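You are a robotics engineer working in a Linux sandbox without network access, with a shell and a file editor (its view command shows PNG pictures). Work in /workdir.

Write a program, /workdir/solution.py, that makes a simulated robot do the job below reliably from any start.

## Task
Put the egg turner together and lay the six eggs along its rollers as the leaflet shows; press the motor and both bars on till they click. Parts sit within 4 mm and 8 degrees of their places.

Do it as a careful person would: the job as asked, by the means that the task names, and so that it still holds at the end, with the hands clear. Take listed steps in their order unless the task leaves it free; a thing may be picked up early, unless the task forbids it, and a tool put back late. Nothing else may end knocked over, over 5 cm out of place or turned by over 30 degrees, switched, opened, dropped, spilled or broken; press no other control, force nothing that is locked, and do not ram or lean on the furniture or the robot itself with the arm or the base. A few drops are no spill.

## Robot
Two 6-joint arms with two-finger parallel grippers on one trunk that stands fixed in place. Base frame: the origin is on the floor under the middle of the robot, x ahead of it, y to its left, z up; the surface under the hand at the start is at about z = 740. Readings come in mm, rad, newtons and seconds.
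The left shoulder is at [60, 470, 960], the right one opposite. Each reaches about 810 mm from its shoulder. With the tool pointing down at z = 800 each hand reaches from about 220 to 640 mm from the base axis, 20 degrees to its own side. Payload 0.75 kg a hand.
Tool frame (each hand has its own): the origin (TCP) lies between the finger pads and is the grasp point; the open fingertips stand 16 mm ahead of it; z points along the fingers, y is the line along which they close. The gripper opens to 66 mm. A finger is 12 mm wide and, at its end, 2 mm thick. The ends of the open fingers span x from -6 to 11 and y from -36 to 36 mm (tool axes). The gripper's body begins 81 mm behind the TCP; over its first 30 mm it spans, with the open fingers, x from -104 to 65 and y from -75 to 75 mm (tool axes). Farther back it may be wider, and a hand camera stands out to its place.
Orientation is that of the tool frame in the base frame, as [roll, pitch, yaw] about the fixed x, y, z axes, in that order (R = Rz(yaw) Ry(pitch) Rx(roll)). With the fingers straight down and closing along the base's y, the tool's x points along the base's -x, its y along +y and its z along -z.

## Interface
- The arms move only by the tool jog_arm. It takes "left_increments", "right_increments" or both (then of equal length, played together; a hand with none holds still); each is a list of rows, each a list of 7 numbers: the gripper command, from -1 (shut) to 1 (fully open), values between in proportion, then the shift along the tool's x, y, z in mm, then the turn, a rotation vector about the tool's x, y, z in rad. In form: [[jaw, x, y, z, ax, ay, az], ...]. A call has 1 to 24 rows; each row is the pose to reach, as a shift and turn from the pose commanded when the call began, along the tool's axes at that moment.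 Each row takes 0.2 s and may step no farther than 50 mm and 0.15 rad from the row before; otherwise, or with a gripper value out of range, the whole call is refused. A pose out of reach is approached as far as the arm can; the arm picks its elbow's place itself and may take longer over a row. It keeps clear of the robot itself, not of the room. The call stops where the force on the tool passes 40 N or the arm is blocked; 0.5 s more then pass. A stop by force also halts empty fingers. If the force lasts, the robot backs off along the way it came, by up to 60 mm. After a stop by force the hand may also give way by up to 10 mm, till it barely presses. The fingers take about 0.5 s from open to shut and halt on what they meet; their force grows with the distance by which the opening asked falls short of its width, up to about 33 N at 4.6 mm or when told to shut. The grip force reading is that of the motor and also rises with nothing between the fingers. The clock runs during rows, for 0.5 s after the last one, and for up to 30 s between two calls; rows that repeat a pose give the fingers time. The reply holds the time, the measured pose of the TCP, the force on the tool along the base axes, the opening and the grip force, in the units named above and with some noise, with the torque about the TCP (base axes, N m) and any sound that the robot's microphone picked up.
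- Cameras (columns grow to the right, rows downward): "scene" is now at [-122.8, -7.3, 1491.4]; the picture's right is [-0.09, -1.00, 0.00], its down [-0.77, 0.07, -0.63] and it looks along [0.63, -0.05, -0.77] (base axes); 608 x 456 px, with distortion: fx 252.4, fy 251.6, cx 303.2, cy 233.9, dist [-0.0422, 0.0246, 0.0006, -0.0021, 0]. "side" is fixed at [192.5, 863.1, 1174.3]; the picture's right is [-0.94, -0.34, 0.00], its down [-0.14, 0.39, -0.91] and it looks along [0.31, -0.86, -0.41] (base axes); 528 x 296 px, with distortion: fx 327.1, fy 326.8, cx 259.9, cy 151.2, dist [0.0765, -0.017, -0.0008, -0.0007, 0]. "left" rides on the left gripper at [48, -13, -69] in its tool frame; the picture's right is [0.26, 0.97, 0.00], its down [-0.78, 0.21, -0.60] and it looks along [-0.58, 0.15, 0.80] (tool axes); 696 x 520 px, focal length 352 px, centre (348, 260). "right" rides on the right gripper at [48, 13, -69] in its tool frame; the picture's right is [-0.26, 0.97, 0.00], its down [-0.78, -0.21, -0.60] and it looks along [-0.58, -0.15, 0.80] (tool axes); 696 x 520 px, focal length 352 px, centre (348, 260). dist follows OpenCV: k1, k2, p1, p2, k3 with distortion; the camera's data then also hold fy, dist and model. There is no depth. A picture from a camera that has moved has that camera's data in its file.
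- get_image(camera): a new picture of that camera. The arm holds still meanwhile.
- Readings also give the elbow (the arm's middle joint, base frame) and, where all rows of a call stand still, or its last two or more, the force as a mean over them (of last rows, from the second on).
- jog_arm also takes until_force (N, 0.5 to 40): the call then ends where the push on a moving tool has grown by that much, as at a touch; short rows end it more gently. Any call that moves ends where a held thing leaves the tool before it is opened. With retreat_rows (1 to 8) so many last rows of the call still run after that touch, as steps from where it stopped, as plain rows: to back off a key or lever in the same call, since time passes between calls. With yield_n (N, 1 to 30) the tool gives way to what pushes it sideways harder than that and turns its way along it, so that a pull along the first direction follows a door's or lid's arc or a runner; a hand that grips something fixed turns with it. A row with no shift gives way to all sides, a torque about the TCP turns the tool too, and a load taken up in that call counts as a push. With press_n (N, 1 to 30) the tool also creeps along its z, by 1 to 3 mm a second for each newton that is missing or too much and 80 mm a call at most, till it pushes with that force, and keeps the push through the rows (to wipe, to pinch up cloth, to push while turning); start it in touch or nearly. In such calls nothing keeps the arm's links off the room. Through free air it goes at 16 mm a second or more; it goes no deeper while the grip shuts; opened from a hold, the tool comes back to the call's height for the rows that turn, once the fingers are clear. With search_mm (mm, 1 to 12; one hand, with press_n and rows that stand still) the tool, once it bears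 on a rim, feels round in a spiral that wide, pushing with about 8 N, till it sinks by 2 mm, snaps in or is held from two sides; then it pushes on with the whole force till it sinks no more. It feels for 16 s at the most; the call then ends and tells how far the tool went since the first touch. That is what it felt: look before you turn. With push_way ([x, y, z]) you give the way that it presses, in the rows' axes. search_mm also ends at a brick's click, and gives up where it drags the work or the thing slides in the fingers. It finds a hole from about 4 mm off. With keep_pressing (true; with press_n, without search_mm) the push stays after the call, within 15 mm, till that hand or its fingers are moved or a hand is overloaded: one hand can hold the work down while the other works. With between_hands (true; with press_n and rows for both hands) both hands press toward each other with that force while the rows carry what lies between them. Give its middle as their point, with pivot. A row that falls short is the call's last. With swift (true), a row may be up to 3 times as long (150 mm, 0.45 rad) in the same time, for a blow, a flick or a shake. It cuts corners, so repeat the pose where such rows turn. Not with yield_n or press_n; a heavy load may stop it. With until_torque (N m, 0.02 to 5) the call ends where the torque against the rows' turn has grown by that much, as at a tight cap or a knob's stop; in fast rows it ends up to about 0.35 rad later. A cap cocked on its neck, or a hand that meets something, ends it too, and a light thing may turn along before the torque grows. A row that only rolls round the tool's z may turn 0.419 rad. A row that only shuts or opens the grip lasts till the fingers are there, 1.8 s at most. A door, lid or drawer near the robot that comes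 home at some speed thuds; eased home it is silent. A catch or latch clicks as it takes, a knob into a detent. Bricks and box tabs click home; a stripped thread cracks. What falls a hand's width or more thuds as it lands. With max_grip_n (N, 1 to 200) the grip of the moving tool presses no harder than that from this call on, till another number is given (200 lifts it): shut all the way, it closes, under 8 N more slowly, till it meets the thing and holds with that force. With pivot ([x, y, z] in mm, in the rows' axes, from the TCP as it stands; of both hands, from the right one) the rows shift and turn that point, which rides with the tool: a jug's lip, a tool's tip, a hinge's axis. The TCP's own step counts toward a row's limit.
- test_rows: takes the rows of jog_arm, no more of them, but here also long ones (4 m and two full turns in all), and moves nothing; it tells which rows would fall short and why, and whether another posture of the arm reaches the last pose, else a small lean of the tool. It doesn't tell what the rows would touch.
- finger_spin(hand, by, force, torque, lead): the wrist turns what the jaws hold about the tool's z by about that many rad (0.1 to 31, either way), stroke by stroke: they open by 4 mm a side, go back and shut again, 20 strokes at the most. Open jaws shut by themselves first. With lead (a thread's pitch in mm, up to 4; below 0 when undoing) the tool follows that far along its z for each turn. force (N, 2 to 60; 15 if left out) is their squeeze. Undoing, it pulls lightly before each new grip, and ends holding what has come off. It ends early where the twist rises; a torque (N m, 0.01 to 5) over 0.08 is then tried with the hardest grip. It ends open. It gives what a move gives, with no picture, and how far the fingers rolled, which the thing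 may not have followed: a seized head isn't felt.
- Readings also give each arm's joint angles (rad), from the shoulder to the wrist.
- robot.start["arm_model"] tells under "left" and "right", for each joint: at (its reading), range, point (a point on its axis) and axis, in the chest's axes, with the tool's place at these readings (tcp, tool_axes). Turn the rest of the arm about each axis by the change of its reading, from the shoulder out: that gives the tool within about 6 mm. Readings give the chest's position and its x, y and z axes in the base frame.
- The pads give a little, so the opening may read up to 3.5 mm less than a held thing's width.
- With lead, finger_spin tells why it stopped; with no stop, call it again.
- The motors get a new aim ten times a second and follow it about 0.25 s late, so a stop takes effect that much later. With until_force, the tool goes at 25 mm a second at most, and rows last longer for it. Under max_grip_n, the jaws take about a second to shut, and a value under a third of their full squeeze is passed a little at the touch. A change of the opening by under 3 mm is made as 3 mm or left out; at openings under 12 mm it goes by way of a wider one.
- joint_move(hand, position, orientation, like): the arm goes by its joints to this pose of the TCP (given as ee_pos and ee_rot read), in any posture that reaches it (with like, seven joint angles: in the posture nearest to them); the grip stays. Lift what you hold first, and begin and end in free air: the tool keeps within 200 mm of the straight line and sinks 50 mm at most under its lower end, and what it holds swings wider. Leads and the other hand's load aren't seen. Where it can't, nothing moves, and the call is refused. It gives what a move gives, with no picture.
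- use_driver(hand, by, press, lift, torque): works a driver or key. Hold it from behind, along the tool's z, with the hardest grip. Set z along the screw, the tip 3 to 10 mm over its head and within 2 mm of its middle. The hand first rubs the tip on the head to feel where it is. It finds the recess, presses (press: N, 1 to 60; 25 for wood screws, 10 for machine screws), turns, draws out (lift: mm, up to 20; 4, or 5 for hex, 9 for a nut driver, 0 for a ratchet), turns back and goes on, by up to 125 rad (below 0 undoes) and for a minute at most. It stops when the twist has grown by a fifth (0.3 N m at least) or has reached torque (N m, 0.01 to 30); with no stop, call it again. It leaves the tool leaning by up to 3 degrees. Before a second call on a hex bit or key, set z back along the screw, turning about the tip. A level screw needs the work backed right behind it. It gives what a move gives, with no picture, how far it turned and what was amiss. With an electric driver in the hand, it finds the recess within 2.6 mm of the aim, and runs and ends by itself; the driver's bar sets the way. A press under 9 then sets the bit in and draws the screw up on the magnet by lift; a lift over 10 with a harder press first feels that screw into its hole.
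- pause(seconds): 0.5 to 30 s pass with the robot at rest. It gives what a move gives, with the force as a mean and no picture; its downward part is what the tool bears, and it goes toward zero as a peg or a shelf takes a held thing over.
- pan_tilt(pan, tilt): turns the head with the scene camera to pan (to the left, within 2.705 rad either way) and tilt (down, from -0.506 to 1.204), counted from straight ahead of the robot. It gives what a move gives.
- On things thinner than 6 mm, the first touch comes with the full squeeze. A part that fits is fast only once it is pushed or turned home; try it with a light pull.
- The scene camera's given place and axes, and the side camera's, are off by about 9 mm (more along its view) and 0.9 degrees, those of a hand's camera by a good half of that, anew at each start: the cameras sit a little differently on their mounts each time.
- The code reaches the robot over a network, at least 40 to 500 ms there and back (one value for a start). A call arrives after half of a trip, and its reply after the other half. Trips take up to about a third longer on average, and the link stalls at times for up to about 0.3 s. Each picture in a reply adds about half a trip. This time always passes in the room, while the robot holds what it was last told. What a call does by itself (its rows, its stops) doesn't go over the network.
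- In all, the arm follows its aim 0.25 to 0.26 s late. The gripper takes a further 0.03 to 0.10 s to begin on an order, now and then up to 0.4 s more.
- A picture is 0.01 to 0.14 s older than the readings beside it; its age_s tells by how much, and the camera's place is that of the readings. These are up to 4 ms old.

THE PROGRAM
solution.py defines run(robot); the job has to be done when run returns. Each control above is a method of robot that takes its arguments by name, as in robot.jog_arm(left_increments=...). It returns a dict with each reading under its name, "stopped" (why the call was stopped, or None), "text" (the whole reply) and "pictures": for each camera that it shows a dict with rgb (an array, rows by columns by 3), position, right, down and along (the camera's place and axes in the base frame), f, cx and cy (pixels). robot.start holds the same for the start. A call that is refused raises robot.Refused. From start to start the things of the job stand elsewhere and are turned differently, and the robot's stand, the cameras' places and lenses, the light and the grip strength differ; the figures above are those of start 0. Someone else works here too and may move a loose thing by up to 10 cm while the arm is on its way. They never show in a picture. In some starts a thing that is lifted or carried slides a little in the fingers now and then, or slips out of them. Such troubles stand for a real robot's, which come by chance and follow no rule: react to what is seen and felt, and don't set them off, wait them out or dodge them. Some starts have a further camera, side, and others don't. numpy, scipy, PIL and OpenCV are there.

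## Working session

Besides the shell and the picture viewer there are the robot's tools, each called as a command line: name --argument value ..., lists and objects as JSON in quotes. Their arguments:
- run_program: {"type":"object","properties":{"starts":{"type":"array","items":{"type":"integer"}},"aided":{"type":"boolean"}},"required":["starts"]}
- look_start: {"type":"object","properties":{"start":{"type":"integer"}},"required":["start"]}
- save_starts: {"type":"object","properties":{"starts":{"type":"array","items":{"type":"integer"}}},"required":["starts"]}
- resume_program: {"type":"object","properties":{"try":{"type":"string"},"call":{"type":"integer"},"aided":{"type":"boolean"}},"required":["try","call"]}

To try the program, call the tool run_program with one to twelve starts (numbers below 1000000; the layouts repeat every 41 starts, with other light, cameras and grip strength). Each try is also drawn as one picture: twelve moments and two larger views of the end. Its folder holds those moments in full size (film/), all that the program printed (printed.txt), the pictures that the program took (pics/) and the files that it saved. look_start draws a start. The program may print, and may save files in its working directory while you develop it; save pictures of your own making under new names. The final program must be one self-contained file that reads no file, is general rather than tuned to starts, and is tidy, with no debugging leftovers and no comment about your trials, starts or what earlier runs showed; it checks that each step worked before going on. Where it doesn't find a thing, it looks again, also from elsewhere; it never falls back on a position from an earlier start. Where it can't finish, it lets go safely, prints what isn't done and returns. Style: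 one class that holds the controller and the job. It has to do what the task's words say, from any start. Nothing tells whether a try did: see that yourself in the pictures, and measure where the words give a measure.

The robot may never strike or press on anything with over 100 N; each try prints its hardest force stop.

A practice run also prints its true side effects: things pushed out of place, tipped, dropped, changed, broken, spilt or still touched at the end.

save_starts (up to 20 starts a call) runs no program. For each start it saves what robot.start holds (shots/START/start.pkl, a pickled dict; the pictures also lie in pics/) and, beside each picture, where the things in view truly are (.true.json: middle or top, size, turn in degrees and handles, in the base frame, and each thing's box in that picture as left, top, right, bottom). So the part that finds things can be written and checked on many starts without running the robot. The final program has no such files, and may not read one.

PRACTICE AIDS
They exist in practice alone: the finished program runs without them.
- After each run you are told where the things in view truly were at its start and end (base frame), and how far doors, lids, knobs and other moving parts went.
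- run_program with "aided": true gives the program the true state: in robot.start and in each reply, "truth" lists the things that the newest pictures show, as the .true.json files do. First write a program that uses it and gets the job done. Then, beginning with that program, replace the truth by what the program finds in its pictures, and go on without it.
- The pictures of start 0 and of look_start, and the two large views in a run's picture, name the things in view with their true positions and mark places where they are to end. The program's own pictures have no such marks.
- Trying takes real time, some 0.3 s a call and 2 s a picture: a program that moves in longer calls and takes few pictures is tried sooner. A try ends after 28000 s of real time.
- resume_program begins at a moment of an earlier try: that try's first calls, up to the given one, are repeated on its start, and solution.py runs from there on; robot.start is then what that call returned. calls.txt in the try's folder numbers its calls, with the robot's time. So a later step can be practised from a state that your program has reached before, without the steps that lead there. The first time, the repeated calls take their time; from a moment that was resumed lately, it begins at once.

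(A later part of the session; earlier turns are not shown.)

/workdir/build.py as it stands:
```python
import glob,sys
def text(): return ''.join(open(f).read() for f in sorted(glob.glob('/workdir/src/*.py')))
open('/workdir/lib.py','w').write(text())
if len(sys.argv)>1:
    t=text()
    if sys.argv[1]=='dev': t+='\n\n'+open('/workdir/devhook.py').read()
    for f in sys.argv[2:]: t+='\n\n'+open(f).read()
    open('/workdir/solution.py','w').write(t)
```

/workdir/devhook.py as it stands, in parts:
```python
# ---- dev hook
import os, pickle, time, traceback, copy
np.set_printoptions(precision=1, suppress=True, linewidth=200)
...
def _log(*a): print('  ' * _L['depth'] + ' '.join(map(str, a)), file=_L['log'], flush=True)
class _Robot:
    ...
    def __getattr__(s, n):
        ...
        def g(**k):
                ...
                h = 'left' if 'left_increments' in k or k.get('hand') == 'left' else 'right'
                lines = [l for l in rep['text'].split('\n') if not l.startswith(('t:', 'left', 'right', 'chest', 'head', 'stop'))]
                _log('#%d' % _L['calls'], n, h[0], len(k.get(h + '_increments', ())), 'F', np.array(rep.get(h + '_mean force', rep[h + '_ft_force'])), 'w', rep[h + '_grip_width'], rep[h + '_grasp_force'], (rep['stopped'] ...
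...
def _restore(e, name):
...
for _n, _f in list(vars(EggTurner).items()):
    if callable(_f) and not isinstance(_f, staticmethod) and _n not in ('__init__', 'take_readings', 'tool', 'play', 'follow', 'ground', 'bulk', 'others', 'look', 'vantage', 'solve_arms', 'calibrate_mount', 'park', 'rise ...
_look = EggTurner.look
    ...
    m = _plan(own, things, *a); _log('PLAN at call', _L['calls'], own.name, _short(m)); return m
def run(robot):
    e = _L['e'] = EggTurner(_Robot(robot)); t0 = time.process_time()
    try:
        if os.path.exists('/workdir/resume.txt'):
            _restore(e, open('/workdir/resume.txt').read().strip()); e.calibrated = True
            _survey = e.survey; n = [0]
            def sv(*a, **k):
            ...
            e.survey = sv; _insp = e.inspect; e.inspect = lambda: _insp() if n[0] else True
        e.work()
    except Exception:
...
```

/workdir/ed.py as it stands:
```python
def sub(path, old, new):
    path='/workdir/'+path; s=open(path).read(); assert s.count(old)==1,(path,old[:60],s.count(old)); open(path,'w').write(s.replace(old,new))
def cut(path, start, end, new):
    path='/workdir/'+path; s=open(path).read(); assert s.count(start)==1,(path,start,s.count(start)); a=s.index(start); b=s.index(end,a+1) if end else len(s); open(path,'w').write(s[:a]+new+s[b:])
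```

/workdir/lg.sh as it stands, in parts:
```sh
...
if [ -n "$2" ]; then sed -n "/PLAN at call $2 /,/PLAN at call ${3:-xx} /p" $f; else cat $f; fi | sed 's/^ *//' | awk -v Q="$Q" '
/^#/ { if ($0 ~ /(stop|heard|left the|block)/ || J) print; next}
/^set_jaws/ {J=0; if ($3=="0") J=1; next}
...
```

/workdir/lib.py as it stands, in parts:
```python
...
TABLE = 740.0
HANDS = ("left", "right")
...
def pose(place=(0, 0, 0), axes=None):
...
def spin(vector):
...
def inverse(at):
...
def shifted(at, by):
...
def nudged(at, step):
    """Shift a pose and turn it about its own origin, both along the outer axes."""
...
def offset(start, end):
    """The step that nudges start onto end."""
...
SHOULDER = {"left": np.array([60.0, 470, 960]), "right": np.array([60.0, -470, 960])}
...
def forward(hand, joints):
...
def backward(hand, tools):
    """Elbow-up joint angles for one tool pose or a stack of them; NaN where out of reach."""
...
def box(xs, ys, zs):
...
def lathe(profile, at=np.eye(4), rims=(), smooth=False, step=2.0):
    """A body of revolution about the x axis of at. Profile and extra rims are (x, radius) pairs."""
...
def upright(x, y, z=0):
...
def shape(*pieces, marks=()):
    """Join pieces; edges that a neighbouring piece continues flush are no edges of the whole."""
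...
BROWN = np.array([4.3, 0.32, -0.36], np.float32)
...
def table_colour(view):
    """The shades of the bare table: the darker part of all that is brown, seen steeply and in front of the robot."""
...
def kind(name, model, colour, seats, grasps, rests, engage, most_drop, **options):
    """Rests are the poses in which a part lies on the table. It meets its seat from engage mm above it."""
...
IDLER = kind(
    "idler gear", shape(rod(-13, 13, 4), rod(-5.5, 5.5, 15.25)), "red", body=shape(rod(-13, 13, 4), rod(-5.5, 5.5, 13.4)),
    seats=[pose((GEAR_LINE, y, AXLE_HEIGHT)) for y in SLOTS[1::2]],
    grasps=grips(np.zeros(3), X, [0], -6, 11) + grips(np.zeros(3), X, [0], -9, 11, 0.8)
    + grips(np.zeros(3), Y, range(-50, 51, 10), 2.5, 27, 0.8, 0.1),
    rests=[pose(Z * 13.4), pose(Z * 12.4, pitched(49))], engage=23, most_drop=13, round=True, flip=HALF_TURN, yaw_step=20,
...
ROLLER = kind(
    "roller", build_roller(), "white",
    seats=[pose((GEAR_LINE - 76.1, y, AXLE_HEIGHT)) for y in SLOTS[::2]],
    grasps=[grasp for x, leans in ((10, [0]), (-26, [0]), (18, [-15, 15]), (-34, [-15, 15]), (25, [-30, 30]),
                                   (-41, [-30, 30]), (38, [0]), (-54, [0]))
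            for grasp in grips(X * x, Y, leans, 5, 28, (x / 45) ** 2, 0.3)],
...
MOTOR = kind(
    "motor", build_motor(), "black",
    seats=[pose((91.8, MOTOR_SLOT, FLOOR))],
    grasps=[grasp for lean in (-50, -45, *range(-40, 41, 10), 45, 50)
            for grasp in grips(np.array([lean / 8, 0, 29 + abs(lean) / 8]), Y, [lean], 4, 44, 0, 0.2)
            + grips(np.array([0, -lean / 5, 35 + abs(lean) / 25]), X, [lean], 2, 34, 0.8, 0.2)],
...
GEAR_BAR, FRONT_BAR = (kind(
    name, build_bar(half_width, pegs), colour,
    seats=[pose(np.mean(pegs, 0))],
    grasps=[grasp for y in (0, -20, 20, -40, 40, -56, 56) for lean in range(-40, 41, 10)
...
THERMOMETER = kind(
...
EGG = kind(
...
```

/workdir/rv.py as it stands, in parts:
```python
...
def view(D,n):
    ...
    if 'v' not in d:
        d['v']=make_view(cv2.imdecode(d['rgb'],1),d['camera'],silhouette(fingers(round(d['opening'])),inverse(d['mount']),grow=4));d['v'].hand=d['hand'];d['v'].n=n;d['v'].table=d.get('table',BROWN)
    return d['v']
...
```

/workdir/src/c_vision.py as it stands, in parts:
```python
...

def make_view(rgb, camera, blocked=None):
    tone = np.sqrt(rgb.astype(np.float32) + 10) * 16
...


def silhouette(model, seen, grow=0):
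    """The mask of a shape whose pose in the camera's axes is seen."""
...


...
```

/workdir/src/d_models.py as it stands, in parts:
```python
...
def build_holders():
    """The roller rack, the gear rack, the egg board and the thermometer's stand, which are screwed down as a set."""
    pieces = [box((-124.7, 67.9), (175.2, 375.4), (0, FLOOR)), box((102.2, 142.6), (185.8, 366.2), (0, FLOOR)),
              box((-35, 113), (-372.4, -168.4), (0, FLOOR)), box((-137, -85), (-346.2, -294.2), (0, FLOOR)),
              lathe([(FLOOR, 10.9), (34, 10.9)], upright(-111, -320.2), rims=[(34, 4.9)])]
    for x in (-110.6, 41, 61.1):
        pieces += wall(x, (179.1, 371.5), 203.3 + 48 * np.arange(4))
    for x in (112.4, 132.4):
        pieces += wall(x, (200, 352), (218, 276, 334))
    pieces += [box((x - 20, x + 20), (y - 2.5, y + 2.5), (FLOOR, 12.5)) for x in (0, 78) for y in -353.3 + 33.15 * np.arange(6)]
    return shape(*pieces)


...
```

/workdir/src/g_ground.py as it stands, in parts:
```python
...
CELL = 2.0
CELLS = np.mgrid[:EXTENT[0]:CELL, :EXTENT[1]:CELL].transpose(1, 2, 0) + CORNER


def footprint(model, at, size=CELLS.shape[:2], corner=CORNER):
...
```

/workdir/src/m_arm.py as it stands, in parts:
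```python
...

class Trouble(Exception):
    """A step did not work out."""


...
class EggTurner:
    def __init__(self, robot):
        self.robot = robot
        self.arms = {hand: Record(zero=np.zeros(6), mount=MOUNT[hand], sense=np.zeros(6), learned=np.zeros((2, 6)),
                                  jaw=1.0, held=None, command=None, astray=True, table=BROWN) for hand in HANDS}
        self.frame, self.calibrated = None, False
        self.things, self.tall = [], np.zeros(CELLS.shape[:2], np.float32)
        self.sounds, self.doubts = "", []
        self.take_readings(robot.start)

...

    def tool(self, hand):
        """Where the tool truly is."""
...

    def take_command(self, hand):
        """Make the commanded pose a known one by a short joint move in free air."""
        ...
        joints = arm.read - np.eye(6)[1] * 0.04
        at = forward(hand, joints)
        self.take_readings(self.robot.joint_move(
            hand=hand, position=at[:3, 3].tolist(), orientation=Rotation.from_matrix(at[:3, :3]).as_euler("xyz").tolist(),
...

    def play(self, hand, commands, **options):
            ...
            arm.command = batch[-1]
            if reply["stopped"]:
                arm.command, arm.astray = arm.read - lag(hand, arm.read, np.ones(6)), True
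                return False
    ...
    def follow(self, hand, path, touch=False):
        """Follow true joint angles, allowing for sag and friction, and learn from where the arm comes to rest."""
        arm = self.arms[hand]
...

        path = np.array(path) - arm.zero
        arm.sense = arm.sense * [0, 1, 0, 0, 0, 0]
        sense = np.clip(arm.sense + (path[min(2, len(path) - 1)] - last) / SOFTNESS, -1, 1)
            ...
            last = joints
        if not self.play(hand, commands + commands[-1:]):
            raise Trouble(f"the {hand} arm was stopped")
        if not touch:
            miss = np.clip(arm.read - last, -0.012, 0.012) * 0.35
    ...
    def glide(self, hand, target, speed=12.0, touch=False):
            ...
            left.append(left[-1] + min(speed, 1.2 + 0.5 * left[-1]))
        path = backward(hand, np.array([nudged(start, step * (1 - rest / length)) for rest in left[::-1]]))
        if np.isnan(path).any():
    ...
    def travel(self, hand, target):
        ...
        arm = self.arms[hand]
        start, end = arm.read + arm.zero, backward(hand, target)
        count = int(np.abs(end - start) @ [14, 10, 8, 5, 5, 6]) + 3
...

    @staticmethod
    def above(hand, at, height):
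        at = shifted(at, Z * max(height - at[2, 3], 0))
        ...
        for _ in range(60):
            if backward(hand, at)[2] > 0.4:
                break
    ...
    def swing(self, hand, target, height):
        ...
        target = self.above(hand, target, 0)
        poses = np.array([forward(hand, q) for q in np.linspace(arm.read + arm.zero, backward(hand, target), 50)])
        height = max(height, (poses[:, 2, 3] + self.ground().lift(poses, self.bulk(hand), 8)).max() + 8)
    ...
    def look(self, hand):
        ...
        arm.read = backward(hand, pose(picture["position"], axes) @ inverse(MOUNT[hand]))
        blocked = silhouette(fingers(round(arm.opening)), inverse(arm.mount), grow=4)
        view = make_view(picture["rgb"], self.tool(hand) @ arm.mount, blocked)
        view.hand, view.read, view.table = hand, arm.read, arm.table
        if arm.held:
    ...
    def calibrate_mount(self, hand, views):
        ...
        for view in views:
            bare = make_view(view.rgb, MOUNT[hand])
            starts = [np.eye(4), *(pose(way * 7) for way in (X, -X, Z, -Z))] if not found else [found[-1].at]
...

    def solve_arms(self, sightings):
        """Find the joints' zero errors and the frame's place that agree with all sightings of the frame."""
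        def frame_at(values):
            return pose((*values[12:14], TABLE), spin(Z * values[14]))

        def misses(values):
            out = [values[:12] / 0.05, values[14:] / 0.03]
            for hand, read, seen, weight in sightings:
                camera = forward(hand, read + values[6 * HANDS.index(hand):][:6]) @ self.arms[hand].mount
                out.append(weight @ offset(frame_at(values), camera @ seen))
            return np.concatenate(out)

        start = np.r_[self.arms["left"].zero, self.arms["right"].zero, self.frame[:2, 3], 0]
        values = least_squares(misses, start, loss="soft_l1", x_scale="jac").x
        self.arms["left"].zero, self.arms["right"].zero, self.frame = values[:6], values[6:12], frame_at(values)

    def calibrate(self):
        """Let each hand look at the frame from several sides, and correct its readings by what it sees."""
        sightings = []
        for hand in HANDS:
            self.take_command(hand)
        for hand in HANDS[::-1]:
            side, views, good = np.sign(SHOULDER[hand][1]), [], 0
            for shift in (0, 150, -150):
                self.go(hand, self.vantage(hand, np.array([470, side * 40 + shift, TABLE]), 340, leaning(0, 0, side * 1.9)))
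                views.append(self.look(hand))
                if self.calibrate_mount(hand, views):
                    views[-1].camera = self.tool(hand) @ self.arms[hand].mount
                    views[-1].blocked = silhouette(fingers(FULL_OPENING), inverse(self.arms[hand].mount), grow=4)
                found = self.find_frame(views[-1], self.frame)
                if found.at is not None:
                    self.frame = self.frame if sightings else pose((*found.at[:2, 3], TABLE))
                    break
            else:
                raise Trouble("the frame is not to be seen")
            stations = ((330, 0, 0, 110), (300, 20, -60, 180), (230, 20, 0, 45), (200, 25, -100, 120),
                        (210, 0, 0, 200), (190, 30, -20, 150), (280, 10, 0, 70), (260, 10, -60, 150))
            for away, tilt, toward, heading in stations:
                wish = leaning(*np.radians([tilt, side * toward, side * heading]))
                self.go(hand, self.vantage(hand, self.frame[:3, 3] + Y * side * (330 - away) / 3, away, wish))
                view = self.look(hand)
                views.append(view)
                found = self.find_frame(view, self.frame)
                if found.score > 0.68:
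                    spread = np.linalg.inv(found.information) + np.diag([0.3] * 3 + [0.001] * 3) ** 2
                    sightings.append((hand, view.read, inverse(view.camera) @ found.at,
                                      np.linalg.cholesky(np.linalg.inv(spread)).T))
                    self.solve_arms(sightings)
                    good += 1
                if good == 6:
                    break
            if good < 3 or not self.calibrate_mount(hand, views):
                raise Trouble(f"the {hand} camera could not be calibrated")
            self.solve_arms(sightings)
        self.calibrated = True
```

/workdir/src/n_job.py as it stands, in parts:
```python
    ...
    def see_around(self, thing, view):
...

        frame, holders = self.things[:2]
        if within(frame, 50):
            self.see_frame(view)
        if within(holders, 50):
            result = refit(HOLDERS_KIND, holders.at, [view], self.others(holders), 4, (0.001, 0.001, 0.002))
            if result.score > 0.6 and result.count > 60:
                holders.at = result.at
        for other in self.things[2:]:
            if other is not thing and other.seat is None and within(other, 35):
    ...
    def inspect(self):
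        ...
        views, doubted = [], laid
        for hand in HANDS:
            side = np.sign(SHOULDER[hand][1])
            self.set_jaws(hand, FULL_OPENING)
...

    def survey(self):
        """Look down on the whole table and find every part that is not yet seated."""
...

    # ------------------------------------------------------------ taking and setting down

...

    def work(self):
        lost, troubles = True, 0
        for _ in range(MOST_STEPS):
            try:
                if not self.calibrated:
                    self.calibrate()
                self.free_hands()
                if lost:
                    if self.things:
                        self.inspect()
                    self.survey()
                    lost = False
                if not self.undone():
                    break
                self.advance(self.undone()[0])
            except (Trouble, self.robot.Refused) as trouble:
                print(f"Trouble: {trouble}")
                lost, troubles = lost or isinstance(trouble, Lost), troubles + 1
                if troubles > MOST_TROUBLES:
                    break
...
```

```bash
cd /workdir
python - <<'E'
from ed import *
sub('src/d_models.py','''    pieces = [box((-124.7, 67.9), (175.2, 375.4), (0, FLOOR)), box((102.2, 142.6), (185.8, 366.2), (0, FLOOR)),
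              box((-35, 113), (-372.4, -168.4), (0, FLOOR)), box((-137, -85), (-346.2, -294.2), (0, FLOOR)),
              lathe([(FLOOR, 10.9), (34, 10.9)], upright(-111, -320.2), rims=[(34, 4.9)])]
    for x in (-110.6, 41, 61.1):
        pieces += wall(x, (179.1, 371.5), 203.3 + 48 * np.arange(4))
    for x in (112.4, 132.4):
        pieces += wall(x, (200, 352), (218, 276, 334))
    pieces += [box((x - 20, x + 20), (y - 2.5, y + 2.5), (FLOOR, 12.5)) for x in (0, 78) for y in -353.3 + 33.15 * np.arange(6)]
''','''    pieces = [box((-122.6, 70), (175, 375.2), (0, FLOOR)), box((104.3, 144.7), (185.6, 366), (0, FLOOR)),
              box((-34.8, 113.2), (-372.4, -168.4), (0.9, 8.9)), box((-136.8, -84.8), (-346.2, -294.2), (0.9, 8.9)),
              lathe([(8.9, 10.9), (34.9, 10.9)], upright(-110.8, -320.2), rims=[(34.9, 4.9)])]
    for x in (-108.5, 43.1, 63.2):
        pieces += wall(x, (178.9, 371.3), 203.1 + 48 * np.arange(4))
    for x in (114.5, 134.5):
        pieces += wall(x, (199.8, 351.8), (217.8, 275.8, 333.8))
    pieces += [box((x - 20, x + 20), (y - 2.5, y + 2.5), (8.9, 13.4)) for x in (0.2, 78.2) for y in -353.3 + 33.15 * np.arange(6)]
''')
# arms with base shift
sub('src/m_arm.py','''{hand: Record(zero=np.zeros(6), mount=MOUNT[hand], sense=np.zeros(6), learned=np.zeros((2, 6)),
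                                  jaw=1.0, held=None, command=None, astray=True, table=BROWN) for hand in HANDS}''',
'''{hand: Record(zero=np.zeros(6), base=np.zeros(3), mount=MOUNT[hand], sense=np.zeros(6), jaw=1.0,
                                  learned=np.zeros((2, 6)), held=None, command=None, astray=True, table=BROWN)
                     for hand in HANDS}''')
sub('src/m_arm.py','''        self.frame, self.calibrated = None, False
        self.things, self.tall = [], np.zeros(CELLS.shape[:2], np.float32)
''','''        self.frame, self.calibrated = None, False
        self.things, self.tall = [], PLATFORM
''')
cut('src/m_arm.py','    def tool(self, hand):','    def take_command','''    def pose_for(self, hand, joints):
        """Where the tool truly is at these readings of the joints."""
        return shifted(forward(hand, joints + self.arms[hand].zero), self.arms[hand].base)

    def joints_for(self, hand, tools):
        """What the joints read with the tool truly at a pose, or at each of several."""
        return backward(hand, pose(-self.arms[hand].base) @ tools) - self.arms[hand].zero

    def tool(self, hand):
        return self.pose_for(hand, self.arms[hand].read)

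''')
sub('src/m_arm.py','''            if reply["stopped"]:
''','''            if reply["stopped"] or "robot's body" in reply["text"]:
''')
sub('src/m_arm.py','"""Follow true joint angles, allowing','"""Follow joint angles, allowing')
sub('src/m_arm.py','''        path = np.array(path) - arm.zero
''','')
sub('src/m_arm.py','''        if not self.play(hand, commands + commands[-1:]):
            raise Trouble''','''        if not self.play(hand, commands + commands[-1:]):
            self.check_grip(hand)
            raise Trouble''')
sub('src/m_arm.py','path = backward(hand, np.array([nudged(start,','path = self.joints_for(hand, np.array([nudged(start,')
sub('src/m_arm.py','start, end = arm.read + arm.zero, backward(hand, target)','start, end = arm.read, self.joints_for(hand, target)')
sub('src/m_arm.py','''            at = forward(hand, joints)
            raised = backward(hand, shifted''','''            at = self.pose_for(hand, joints)
            raised = self.joints_for(hand, shifted''')
sub('src/m_arm.py','''    @staticmethod
    def above(hand, at, height):''','''    def above(self, hand, at, height):''')
sub('src/m_arm.py','if backward(hand, at)[2] > 0.4:','if self.joints_for(hand, at)[2] > 0.4:')
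sub('src/m_arm.py','poses = np.array([forward(hand, q) for q in np.linspace(arm.read + arm.zero, backward(hand, target), 50)])','poses = np.array([self.pose_for(hand, joints) for joints in np.linspace(arm.read, self.joints_for(hand, target), 50)])')
cut('src/m_arm.py','    def solve_arms(self, sightings):','    def calibrate(self):','''    def solve_arms(self, sightings):
        """Find the joints' zero errors, the arms' own places and those of frame and racks from all sightings of these."""
        def adopt(values):
            for arm, own in zip(self.arms.values(), values[:18].reshape(2, 9)):
                arm.zero, arm.base = own[:6], own[6:]
            return [pose((x, y, TABLE), spin(Z * yaw)) for x, y, yaw in values[18:].reshape(2, 3)]

        def misses(values):
            targets, out = adopt(values), [(values - start) / doubt]
            for seen in sightings:
                camera = self.pose_for(seen.hand, seen.read) @ self.arms[seen.hand].mount
                out.append(seen.weight @ offset(targets[seen.target], camera @ seen.at))
            return np.concatenate(out)

        start = np.r_[np.zeros(18), np.tile([*self.frame[:2, 3], 0], 2)]
        doubt = np.r_[np.tile([0.05] * 6 + [6, 3, 2.5], 2), np.tile([200, 200, 0.03], 2)]
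        guess = np.r_[np.ravel([(*arm.zero, *arm.base) for arm in self.arms.values()]), start[18:]]
        return adopt(least_squares(misses, guess, loss="soft_l1", x_scale="jac").x)

''')
cut('src/m_arm.py','    def calibrate(self):',None,'''    def calibrate(self):
        """Let each hand look at the frame from several sides, and correct its readings by what it sees."""
        sightings, views = [], []
        for hand in HANDS:
            self.take_command(hand)
        for hand in HANDS[::-1]:
            side, first, known = np.sign(SHOULDER[hand][1]), len(views), len(sightings)
            for shift in (0, 150, -150):
                self.go(hand, self.vantage(hand, np.array([470, side * 40 + shift, TABLE]), 340, leaning(0, 0, side * 1.9)))
                views.append(self.look(hand))
                if self.calibrate_mount(hand, views[first:]):
                    self.correct(views[-1:])
                found = self.find_frame(views[-1], self.frame)
                if found.at is not None:
                    self.frame = self.frame if sightings else pose((*found.at[:2, 3], TABLE))
                    break
            else:
                raise Trouble("the frame is not to be seen")
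            stations = ((330, 0, 0, 110), (300, 20, -60, 180), (230, 20, 0, 45), (200, 25, -100, 120),
                        (210, 0, 0, 200), (190, 30, -20, 150), (280, 10, 0, 70), (260, 10, -60, 150))
            for away, tilt, toward, heading in stations:
                wish = leaning(*np.radians([tilt, side * toward, side * heading]))
                self.go(hand, self.vantage(hand, self.frame[:3, 3] + Y * side * (330 - away) / 3, away, wish))
                views.append(self.look(hand))
                found = self.find_frame(views[-1], self.frame)
                if found.score > 0.68:
                    sightings.append(sighting(views[-1], 0, found))
                    self.frame = self.solve_arms(sightings)[0]
                if len(sightings) == known + 5:
                    break
            if len(sightings) < known + 3 or not self.calibrate_mount(hand, views[first:]):
                raise Trouble(f"the {hand} camera could not be calibrated")
            self.frame = self.solve_arms(sightings)[0]
        return views

    def correct(self, views):
        """Give earlier pictures the camera's place as it is now known."""
        for view in views:
            mount = self.arms[view.hand].mount
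            view.camera = self.pose_for(view.hand, view.read) @ mount
            view.blocked = blind_spots(mount, FULL_OPENING)

    def set_up(self):
        """Calibrate on the frame and then on the racks too, which lie to both sides, and map what stands on the table."""
        close, wide = self.calibrate(), self.overview()
        frame = thing_of(FRAME_KIND, self.frame)
        holders = search(HOLDERS_KIND, 1, wide, [frame], np.ones(CELLS.shape[:2], bool))
        if not holders:
            raise Trouble("the racks are not to be seen")
        fixtures = [frame, *holders]
        for reaches in ((12, 6, 3, 3), (5, 3, 3)):
            self.correct(close + wide)
            sightings = []
            for view, (target, thing) in product(close + wide, enumerate(fixtures)):
                found = fit(thing.kind.model, thing.at, [view], (8, 8, 8, 0.02, 0.02, 0.02), reaches)
                found = fit(thing.kind.model, found.at, [view], (30, 30, 30, 0.1, 0.1, 0.1), (3, 3))
                if found.score > 0.68 and found.count > 200:
                    sightings.append(sighting(view, target, found))
            frame.at, holders[0].at = self.solve_arms(sightings)
        self.correct(wide)
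        self.frame, self.things = frame.at, fixtures
        self.tall = np.maximum(PLATFORM, tall_things(wide, self.frame[0, 3] + 170))
        self.find_parts(wide)
''')
sub('src/m_arm.py','self.frame, self.calibrated = None, False\n        self.things, self.tall = [], PLATFORM','self.frame, self.things, self.tall = None, [], PLATFORM')
sub('src/m_arm.py','''        blocked = silhouette(fingers(round(arm.opening)), inverse(arm.mount), grow=4)
        view = make_view(picture["rgb"], self.tool(hand) @ arm.mount, blocked)
''','''        view = make_view(picture["rgb"], self.tool(hand) @ arm.mount, blind_spots(arm.mount, arm.opening))
''')
sub('src/m_arm.py','bare = make_view(view.rgb, MOUNT[hand])','bare = make_view(view.rgb, MOUNT[hand], rimmed(np.zeros_like(view.blocked)))')
sub('src/m_arm.py','''class Trouble(Exception):''','''def blind_spots(mount, opening):
    return rimmed(silhouette(fingers(round(opening)), inverse(mount), grow=4))


def sighting(view, target, found):
    """Where a camera saw the frame (target 0) or the racks (1), and how much that tells."""
    spread = np.linalg.inv(found.information) + np.diag([0.35] * 3 + [0.0015] * 3) ** 2
    return Record(hand=view.hand, read=view.read, target=target, at=inverse(view.camera) @ found.at,
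                  weight=np.linalg.cholesky(np.linalg.inv(spread)).T)


class Trouble(Exception):''')
cut('src/c_vision.py','def make_view(','def silhouette','''def make_view(rgb, camera, blocked):
    tone = np.sqrt(rgb.astype(np.float32) + 10) * 16
    return Record(rgb=rgb, camera=camera, slopes=slopes(tone), blocked=blocked, maps={})


def rimmed(mask):
    return np.pad(mask[2:-2, 2:-2], 2, constant_values=1)


''')
sub('src/g_ground.py','''CELLS = np.mgrid[:EXTENT[0]:CELL, :EXTENT[1]:CELL].transpose(1, 2, 0) + CORNER
''','''CELLS = np.mgrid[:EXTENT[0]:CELL, :EXTENT[1]:CELL].transpose(1, 2, 0) + CORNER
PLATFORM = np.where(CELLS[..., 0] < 178, 102, 0).astype(np.float32)  # the robot's own deck, as a height over the table
''')
cut('src/n_job.py','    def survey(self):','    # ------------------------------------------------------------ taking','''    def overview(self):
        """Pictures that look down on the whole table."""
        views = []
        spots = [self.frame[:3, 3] + [35, 120 * k, 0] for k in range(-4, 6)]
        for hand, arm in self.arms.items():
            side = np.sign(SHOULDER[hand][1])
            self.set_jaws(hand, FULL_OPENING)
            for spot in sorted((spot for spot in spots if side * spot[1] > -70), key=lambda spot: side * spot[1]):
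                self.go(hand, self.vantage(hand, spot, 370, leaning(0.25, side * np.pi / 2, side * np.pi / 2)))
                views.append(self.look(hand))
                views[-1].table = table_colour(views[-1])
            arm.table = np.median([view.table for view in views if view.hand == hand], 0)
        return views

    def allowed(self):
        """The places on the table where a part may lie."""
        x, y = self.things[1].at[:2, 3]
        return (self.tall == 0) & (CELLS[..., 0] > x - 240) & (np.abs(CELLS[..., 1] - y) < 680)

    def find_parts(self, views):
        """Find every part that is not yet seated."""
        self.things = self.things[:2] + [thing for thing in self.things[2:] if thing.seat is not None]
        for own in (GEAR_BAR, FRONT_BAR, ROLLER, EGG, IDLER, MOTOR, THERMOMETER):
            if len(self.parts(own)) < len(own.seats):
                self.things += search(own, len(own.seats) - len(self.parts(own)), views, self.things, self.allowed())

    def survey(self):
        """Find everything anew that may have moved."""
        if not self.inspect():
            for found in search(FRAME_KIND, 1, self.overview(), [], self.allowed()):
                self.set_frame(found.at)
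            if not self.inspect():
                raise Lost("the frame is not to be seen")
        self.find_parts(self.overview())

''')
cut('src/n_job.py','    def work(self):','        for hand in HANDS:\n            self.park(hand)','''    def work(self):
        lost, troubles = False, 0
        for _ in range(MOST_STEPS):
            try:
                if not self.things:
                    self.set_up()
                self.free_hands()
                if lost:
                    self.survey()
                    lost = False
                if not self.undone():
                    break
                self.advance(self.undone()[0])
            except (Trouble, self.robot.Refused) as trouble:
                print(f"Trouble: {trouble}")
                lost, troubles = lost or isinstance(trouble, Lost), troubles + 1
                if troubles > MOST_TROUBLES:
                    break
''')
sub('src/n_job.py','''        frame, holders = self.things[:2]
        if within(frame, 50):
            self.see_frame(view)
        if within(holders, 50):
            result = refit(HOLDERS_KIND, holders.at, [view], self.others(holders), 4, (0.001, 0.001, 0.002))
            if result.score > 0.6 and result.count > 60:
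                holders.at = result.at
''','''        if within(self.things[0], 50):
            self.see_frame(view)
''')
sub('devhook.py',"if not l.startswith(('t:', 'left', 'right', 'chest', 'head', 'stop'))]","if not re.match(r'(t:|(left|right)_|chest|head|stopped)', l)]")
sub('devhook.py',"import os, pickle,","import re, os, pickle,")
sub('devhook.py',"'resting'): _trace","'resting', 'pose_for', 'joints_for', 'above', 'correct', 'allowed'): _trace")
cut('devhook.py',"            _restore(e, open","        e.work()","            _restore(e, open('/workdir/resume.txt').read().strip())\n")
sub('devhook.py',"def run(robot):","""_sa = EggTurner.solve_arms
def _sa2(s, sg):
    r = _sa(s, sg)
    if len(sg) > 10: _log('SOLVE', len(sg), r[0][:3, 3], r[1][:3, 3], [(a.zero * 1000, a.base) for a in s.arms.values()], 'res', np.median([np.linalg.norm(x.weight @ offset(r[x.target], s.pose_for(x.hand, x.read) @ s.arms[x.hand].mount @ x.at)) for x in sg]).round(1))
    return r
EggTurner.solve_arms = _sa2
def run(robot):""")
sub('rv.py',"silhouette(fingers(round(d['opening'])),inverse(d['mount']),grow=4))","blind_spots(d['mount'],d['opening']))")
sub('lg.sh','(stop|heard|left the|block)','(stop|heard|left the|block|short|hand)')
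E
python build.py dev && grep -n "^def run" -A3 src/z_run.py; grep -n "zero" src/n_job.py; python -c "import lib"
```

```text
3:def run(robot):
4-    EggTurner(robot).work()
312:        start, rates = arm.command, jacobian(hand, arm.read + arm.zero)[2]
```

```bash
cd /workdir && cat > x_short.py <<'E'
MOST_STEPS = 3
E
python build.py dev x_short.py
```

```text
(no output)
```

run_program --starts '[1]' --aided true

```text
start 1: the program ran to its end; ended at 420 s after 157 calls; force stops 0; side effects: none; picture: runs/027_start1/film.png
truly, at the start (base frame, mm): egg roller middle [443.0, 197.0, 768.0], turned -90.0 degrees; egg roller middle [443.0, 148.0, 768.0], turned -90.0 degrees; egg roller middle [443.0, 101.0, 768.0], turned -90.0 degrees; egg roller middle [443.0, 52.0, 768.0], turned -90.0 degrees; idler gear middle [655.0, 84.0, 753.0], turned -90.0 degrees; idler gear middle [344.0, 256.0, 753.0], turned 14.0 degrees; idler gear middle [394.0, 276.0, 753.0], turned 40.0 degrees; dial thermometer middle [384.0, -377.0, 758.0], turned -51.0 degrees; pullet egg middle [633.0, -118.0, 760.0], turned 64.0 degrees; pullet egg middle [290.0, -391.0, 760.0], turned -75.0 degrees; pullet egg middle [645.0, -343.0, 760.0], turned 176.0 degrees; pullet egg middle [578.0, -342.0, 768.0], turned -173.0 degrees; pullet egg middle [327.0, -556.0, 760.0], turned -61.0 degrees; pullet egg middle [613.0, -432.0, 759.0], turned -10.0 degrees; turner motor middle [413.0, -610.0, 761.0], turned -73.0 degrees; wide gear bar middle [308.0, -176.0, 747.0], turned -86.0 degrees
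truly, at the end (base frame, mm): egg roller middle [443.0, 197.0, 768.0], turned -90.0 degrees; egg roller middle [443.0, 148.0, 768.0], turned -90.0 degrees; egg roller middle [443.0, 101.0, 768.0], turned -90.0 degrees; egg roller middle [443.0, 52.0, 768.0], turned -90.0 degrees; idler gear middle [655.0, 84.0, 753.0], turned -90.0 degrees; idler gear middle [523.0, -80.0, 768.0], turned 88.0 degrees; idler gear middle [311.0, 32.0, 753.0], turned -135.0 degrees; dial thermometer middle [384.0, -377.0, 758.0], turned -51.0 degrees; pullet egg middle [633.0, -118.0, 760.0], turned 64.0 degrees; pullet egg middle [290.0, -391.0, 760.0], turned -75.0 degrees; pullet egg middle [645.0, -343.0, 760.0], turned 176.0 degrees; pullet egg middle [578.0, -342.0, 768.0], turned -173.0 degrees; pullet egg middle [327.0, -556.0, 760.0], turned -61.0 degrees; pullet egg middle [613.0, -432.0, 759.0], turned -10.0 degrees; turner motor middle [413.0, -610.0, 761.0], turned -73.0 degrees; wide gear bar middle [308.0, -176.0, 747.0], turned -86.0 degrees
Not done: idler gear, roller, motor, wide bar, narrow bar, thermometer, egg
calls 157 views 38 t 420.2 cpu 40
```

```bash
cd /workdir; Q=1 ./lg.sh 027_start1 | cut -c1-260 | head -70
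```

```text
set_up (t=0)
calibrate (t=0)
-> [V0,V1,V2,V3,V4,V5,V6,V7,V8,V9,V10,V11]
overview (t=105)
-> [V12,V13,V14,V15,V16,V17,V18,V19,V20,V21,V22]
SOLVE 46 [470.4 -154.6 740. ] [470.5 -154.3 740. ] [(array([7.1, 0.4, -6.4, -6.9, -39.2, 106.1]), array([-1.2, -2.5, -0.2])), (array([32.2, 3.6, -3.1, -119.9, -4.3, -48. ]), array([1.2, 2.5, -0.9]))] res 2.6
SOLVE 46 [470.7 -155.3 740. ] [470.7 -155.2 740. ] [(array([8.2, 0.5, -7. , -6.9, -38.8, 106. ]), array([-0.3, -2.8, -0.4])), (array([29.7, 7.9, -5.8, -120.2, -4.8, -48.7]), array([0.3, 2.8, 0.3]))] res 2.4
find_parts [V12,V13,V14,V15,V16,V17,V18,V19,V20,V21,V22] (t=166)
PLAN at call 63 idler gear move(left idler gear[351.7 251.5 752.8] [317.4 26.3 753.4] g0 c6.5 pick0.0 o23 place0.1 l0.5)
F0 roller V23 s0.86 n163 [0.4 -1. -0.5] [-0. -0.4 0.3]
SEEN True roller[450.6 191. 768. ] x [1.0, -0.01, 0.0] seat None TRUE [443, 197, 768] yaw -90 tilt 8
F1 idler gear V23 s0.98 n43 [0.1 0.3 0.8] [0.2 0.2 0.9]
SEEN True idler gear[402.7 271.6 755.7] x [-0.65, 0.76, -0.01] seat None TRUE [394, 276, 753] yaw 40 tilt 0
F2 idler gear V23 s0.87 n104 [0.4 0. 0.7] [-1.1 -0.3 0.2]
F3 idler gear V23 s0.87 n104 [0.4 0. 0.7] [-1.1 -0.3 0.2]
SEEN True idler gear[352. 251.5 753.4] x [-0.24, 0.97, -0.0] seat None TRUE [344, 256, 753] yaw 14 tilt 0
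F4 idler gear V24 s0.83 n205 [0. -0.2 0.4] [-0.6 -0.2 -0.2]
SEEN True idler gear[351.9 251.3 753.4] x [-0.24, 0.97, -0.0] seat None TRUE [344, 256, 753] yaw 14 tilt 0
lower -> 0.22
#77 jog_arm l 1 F [0.6 -1.1 4.2] w 9.9 29.9 left joints allow a turn about the tool's z of: [0.698, -5.411]
F5 idler gear V25 s0.93 n58 [0.1 0.1 0.3] [-0.1 -0.1 0. ]
F6 idler gear V26 s0.88 n57 [0. 0.1 -0.2] [-0.1 -0.1 0.2]
lower -> -0.21
F7 idler gear V27 s0.90 n103 [-0.8 2.1 -1.3] [2.3 2.3 1.6]
SEEN True idler gear[316.9 27.6 753.4] x [0.71, -0.7, -0.0] seat None TRUE [311, 31, 753] yaw -135 tilt 4
PLAN at call 93 idler gear move(right idler gear[316.9 27.6 753.4] [529.7 -85.8 768. ] g1 c0.9 pick0.2 o23 place0.8 l4.7)
F8 narrow bar V28 s0.99 n152 [2. 1.6 4.6] [-0.1 0.9 -0.3]
SEEN True narrow bar[285.2 86.2 740. ] x [1.0, 0.08, -0.0] seat None 
F9 idler gear V28 s0.95 n96 [-0.5 -0. 3.6] [-0.2 -0.2 -0.5]
F10 idler gear V28 s0.95 n96 [-0.5 -0. 3.6] [-0.2 -0.2 -0.5]
SEEN True idler gear[316.4 27.6 757. ] x [0.7, -0.71, 0.01] seat None TRUE [311, 31, 753] yaw -135 tilt 4
F11 idler gear V29 s0.89 n192 [0.1 0.2 -0.2] [-0.1 -0.1 -0.1]
SEEN True idler gear[317.6 28.7 753.4] x [0.7, -0.71, -0.0] seat None TRUE [311, 31, 753] yaw -135 tilt 4
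lower -> -0.99
#108 jog_arm r 1 F [-0.3 -0.1 5. ] w 9.9 30.3 right joints allow a turn about the tool's z of: [2.618, -3.316]
F12 idler gear V30 s0.83 n36 [0.2 -1.3 -0.2] [-0. -0. 0.]
F13 frame V30 s0.91 n988 [-1.3 -0.3 -0.3] [0.1 0.1 0.1]
F14 idler gear V31 s0.86 n36 [-0.1 -0. -0.2] [0. -0.1 0.1]
F15 frame V31 s0.89 n810 [0.1 -0. 0.1] [0.1 0.1 0. ]
lower -> 0.04
F16 frame V32 s0.91 n810 [0.1 0.1 -0. ] [0.1 -0. -0. ]
F17 idler gear V32 s0.90 n82 [-0.7 0.1 -0.3] [0. 0.4 -1.7]
SEEN True idler gear[527.7 -85.9 768. ] x [-1.0, 0.04, 0.0] seat 2 TRUE [523, -80, 768] yaw 88 tilt 34
PLAN at call 123 idler gear move(left idler gear[402.7 271.6 755.7] [317.4 26.3 753.4] g0 c6.5 pick0.0 o23 place0.1 l0.5)
F18 idler gear V33 s0.82 n104 [-0.4 -0.4 -1.7] [-0.3 -0.3 -0.8]
F19 idler gear V33 s0.82 n104 [-0.4 -0.4 -1.7] [-0.3 -0.3 -0.8]
SEEN True idler gear[402.1 271.1 753.4] x [-0.64, 0.77, -0.0] seat None TRUE [394, 276, 753] yaw 40 tilt 0
F20 idler gear V34 s0.83 n205 [0.1 -0.3 -0.3] [-0.4 -0.4 0.3]
SEEN True idler gear[402.3 270.9 753.4] x [-0.64, 0.77, -0.0] seat None TRUE [394, 276, 753] yaw 40 tilt 0
lower -> 0.21
#138 jog_arm l 1 F [0.7 -0.5 3.3] w 9.9 30.3 left joints allow a turn about the tool's z of: [1.047, -5.061]
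F21 idler gear V35 s0.93 n45 [0.3 0.6 0.4] [0.2 0.2 -0.1]
F22 idler gear V36 s0.91 n43 [-0. 0. -0.1] [0.1 0.1 0.1]
lower -> -0.47
F23 idler gear V37 s0.88 n99 [-0.2 2.8 -1.6] [2.4 2.3 1.7]
SEEN True idler gear[317.5 28.1 753.4] x [0.71, -0.71, 0.0] seat None TRUE [311, 32, 753] yaw -135 tilt 11
```

```bash
cd /workdir && python - <<'E'
from ed import *
sub('devhook.py',"(t:|(left|right)_|chest","(t:|(left|right)(_| joints allow)|chest")
E
python build.py dev
cat > sm.py <<'E'
# sm.py RUNPREFIX : one-screen summary of runs
import sys,glob,re,pickle,numpy as np
for d in sorted(glob.glob(f'/workdir/runs/{sys.argv[1]}*'),key=lambda d:int(d.split('start')[1])):
    L=open(d+'/log.txt').read().split('\n');out=[];last=''
    for l in L:
        l=l.strip()
        m=re.match(r'PLAN at call (\d+) ([a-z ]+) (None|move\((\w)\w+ .* c([\d.]+) pick)',l)
        if m: out.append(f' {m[1]}:{m[2][:2]}'+(f'{m[4].upper()}{float(m[5]):.0f}' if m[4] else '-NONE'));last=''
        elif l.startswith('-> ') and prev_lower and re.match(r'-> -?[\d.]+$',l):
            if float(l[3:])>3: out.append('^%.0f'%float(l[3:]))
        elif l.startswith('push_down'): out.append('P')
        elif 'heard' in l and l.startswith('#'): out.append('<'+re.search(r'heard:? *([^|]{0,25})',l)[1].strip()+'>')
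        elif l.startswith('!!') and l!=last: out.append(' ['+l[3:]+']');last=l
        elif l.startswith('Traceback'): out.append(' CRASH')
        if l.startswith('lower'): prev_lower=True
        elif l.startswith('->') or l.startswith('PLAN') or l.startswith('set_up'): prev_lower=False
    print(d.split('/')[-1],''.join(out))
E
```

```text
(no output)
```

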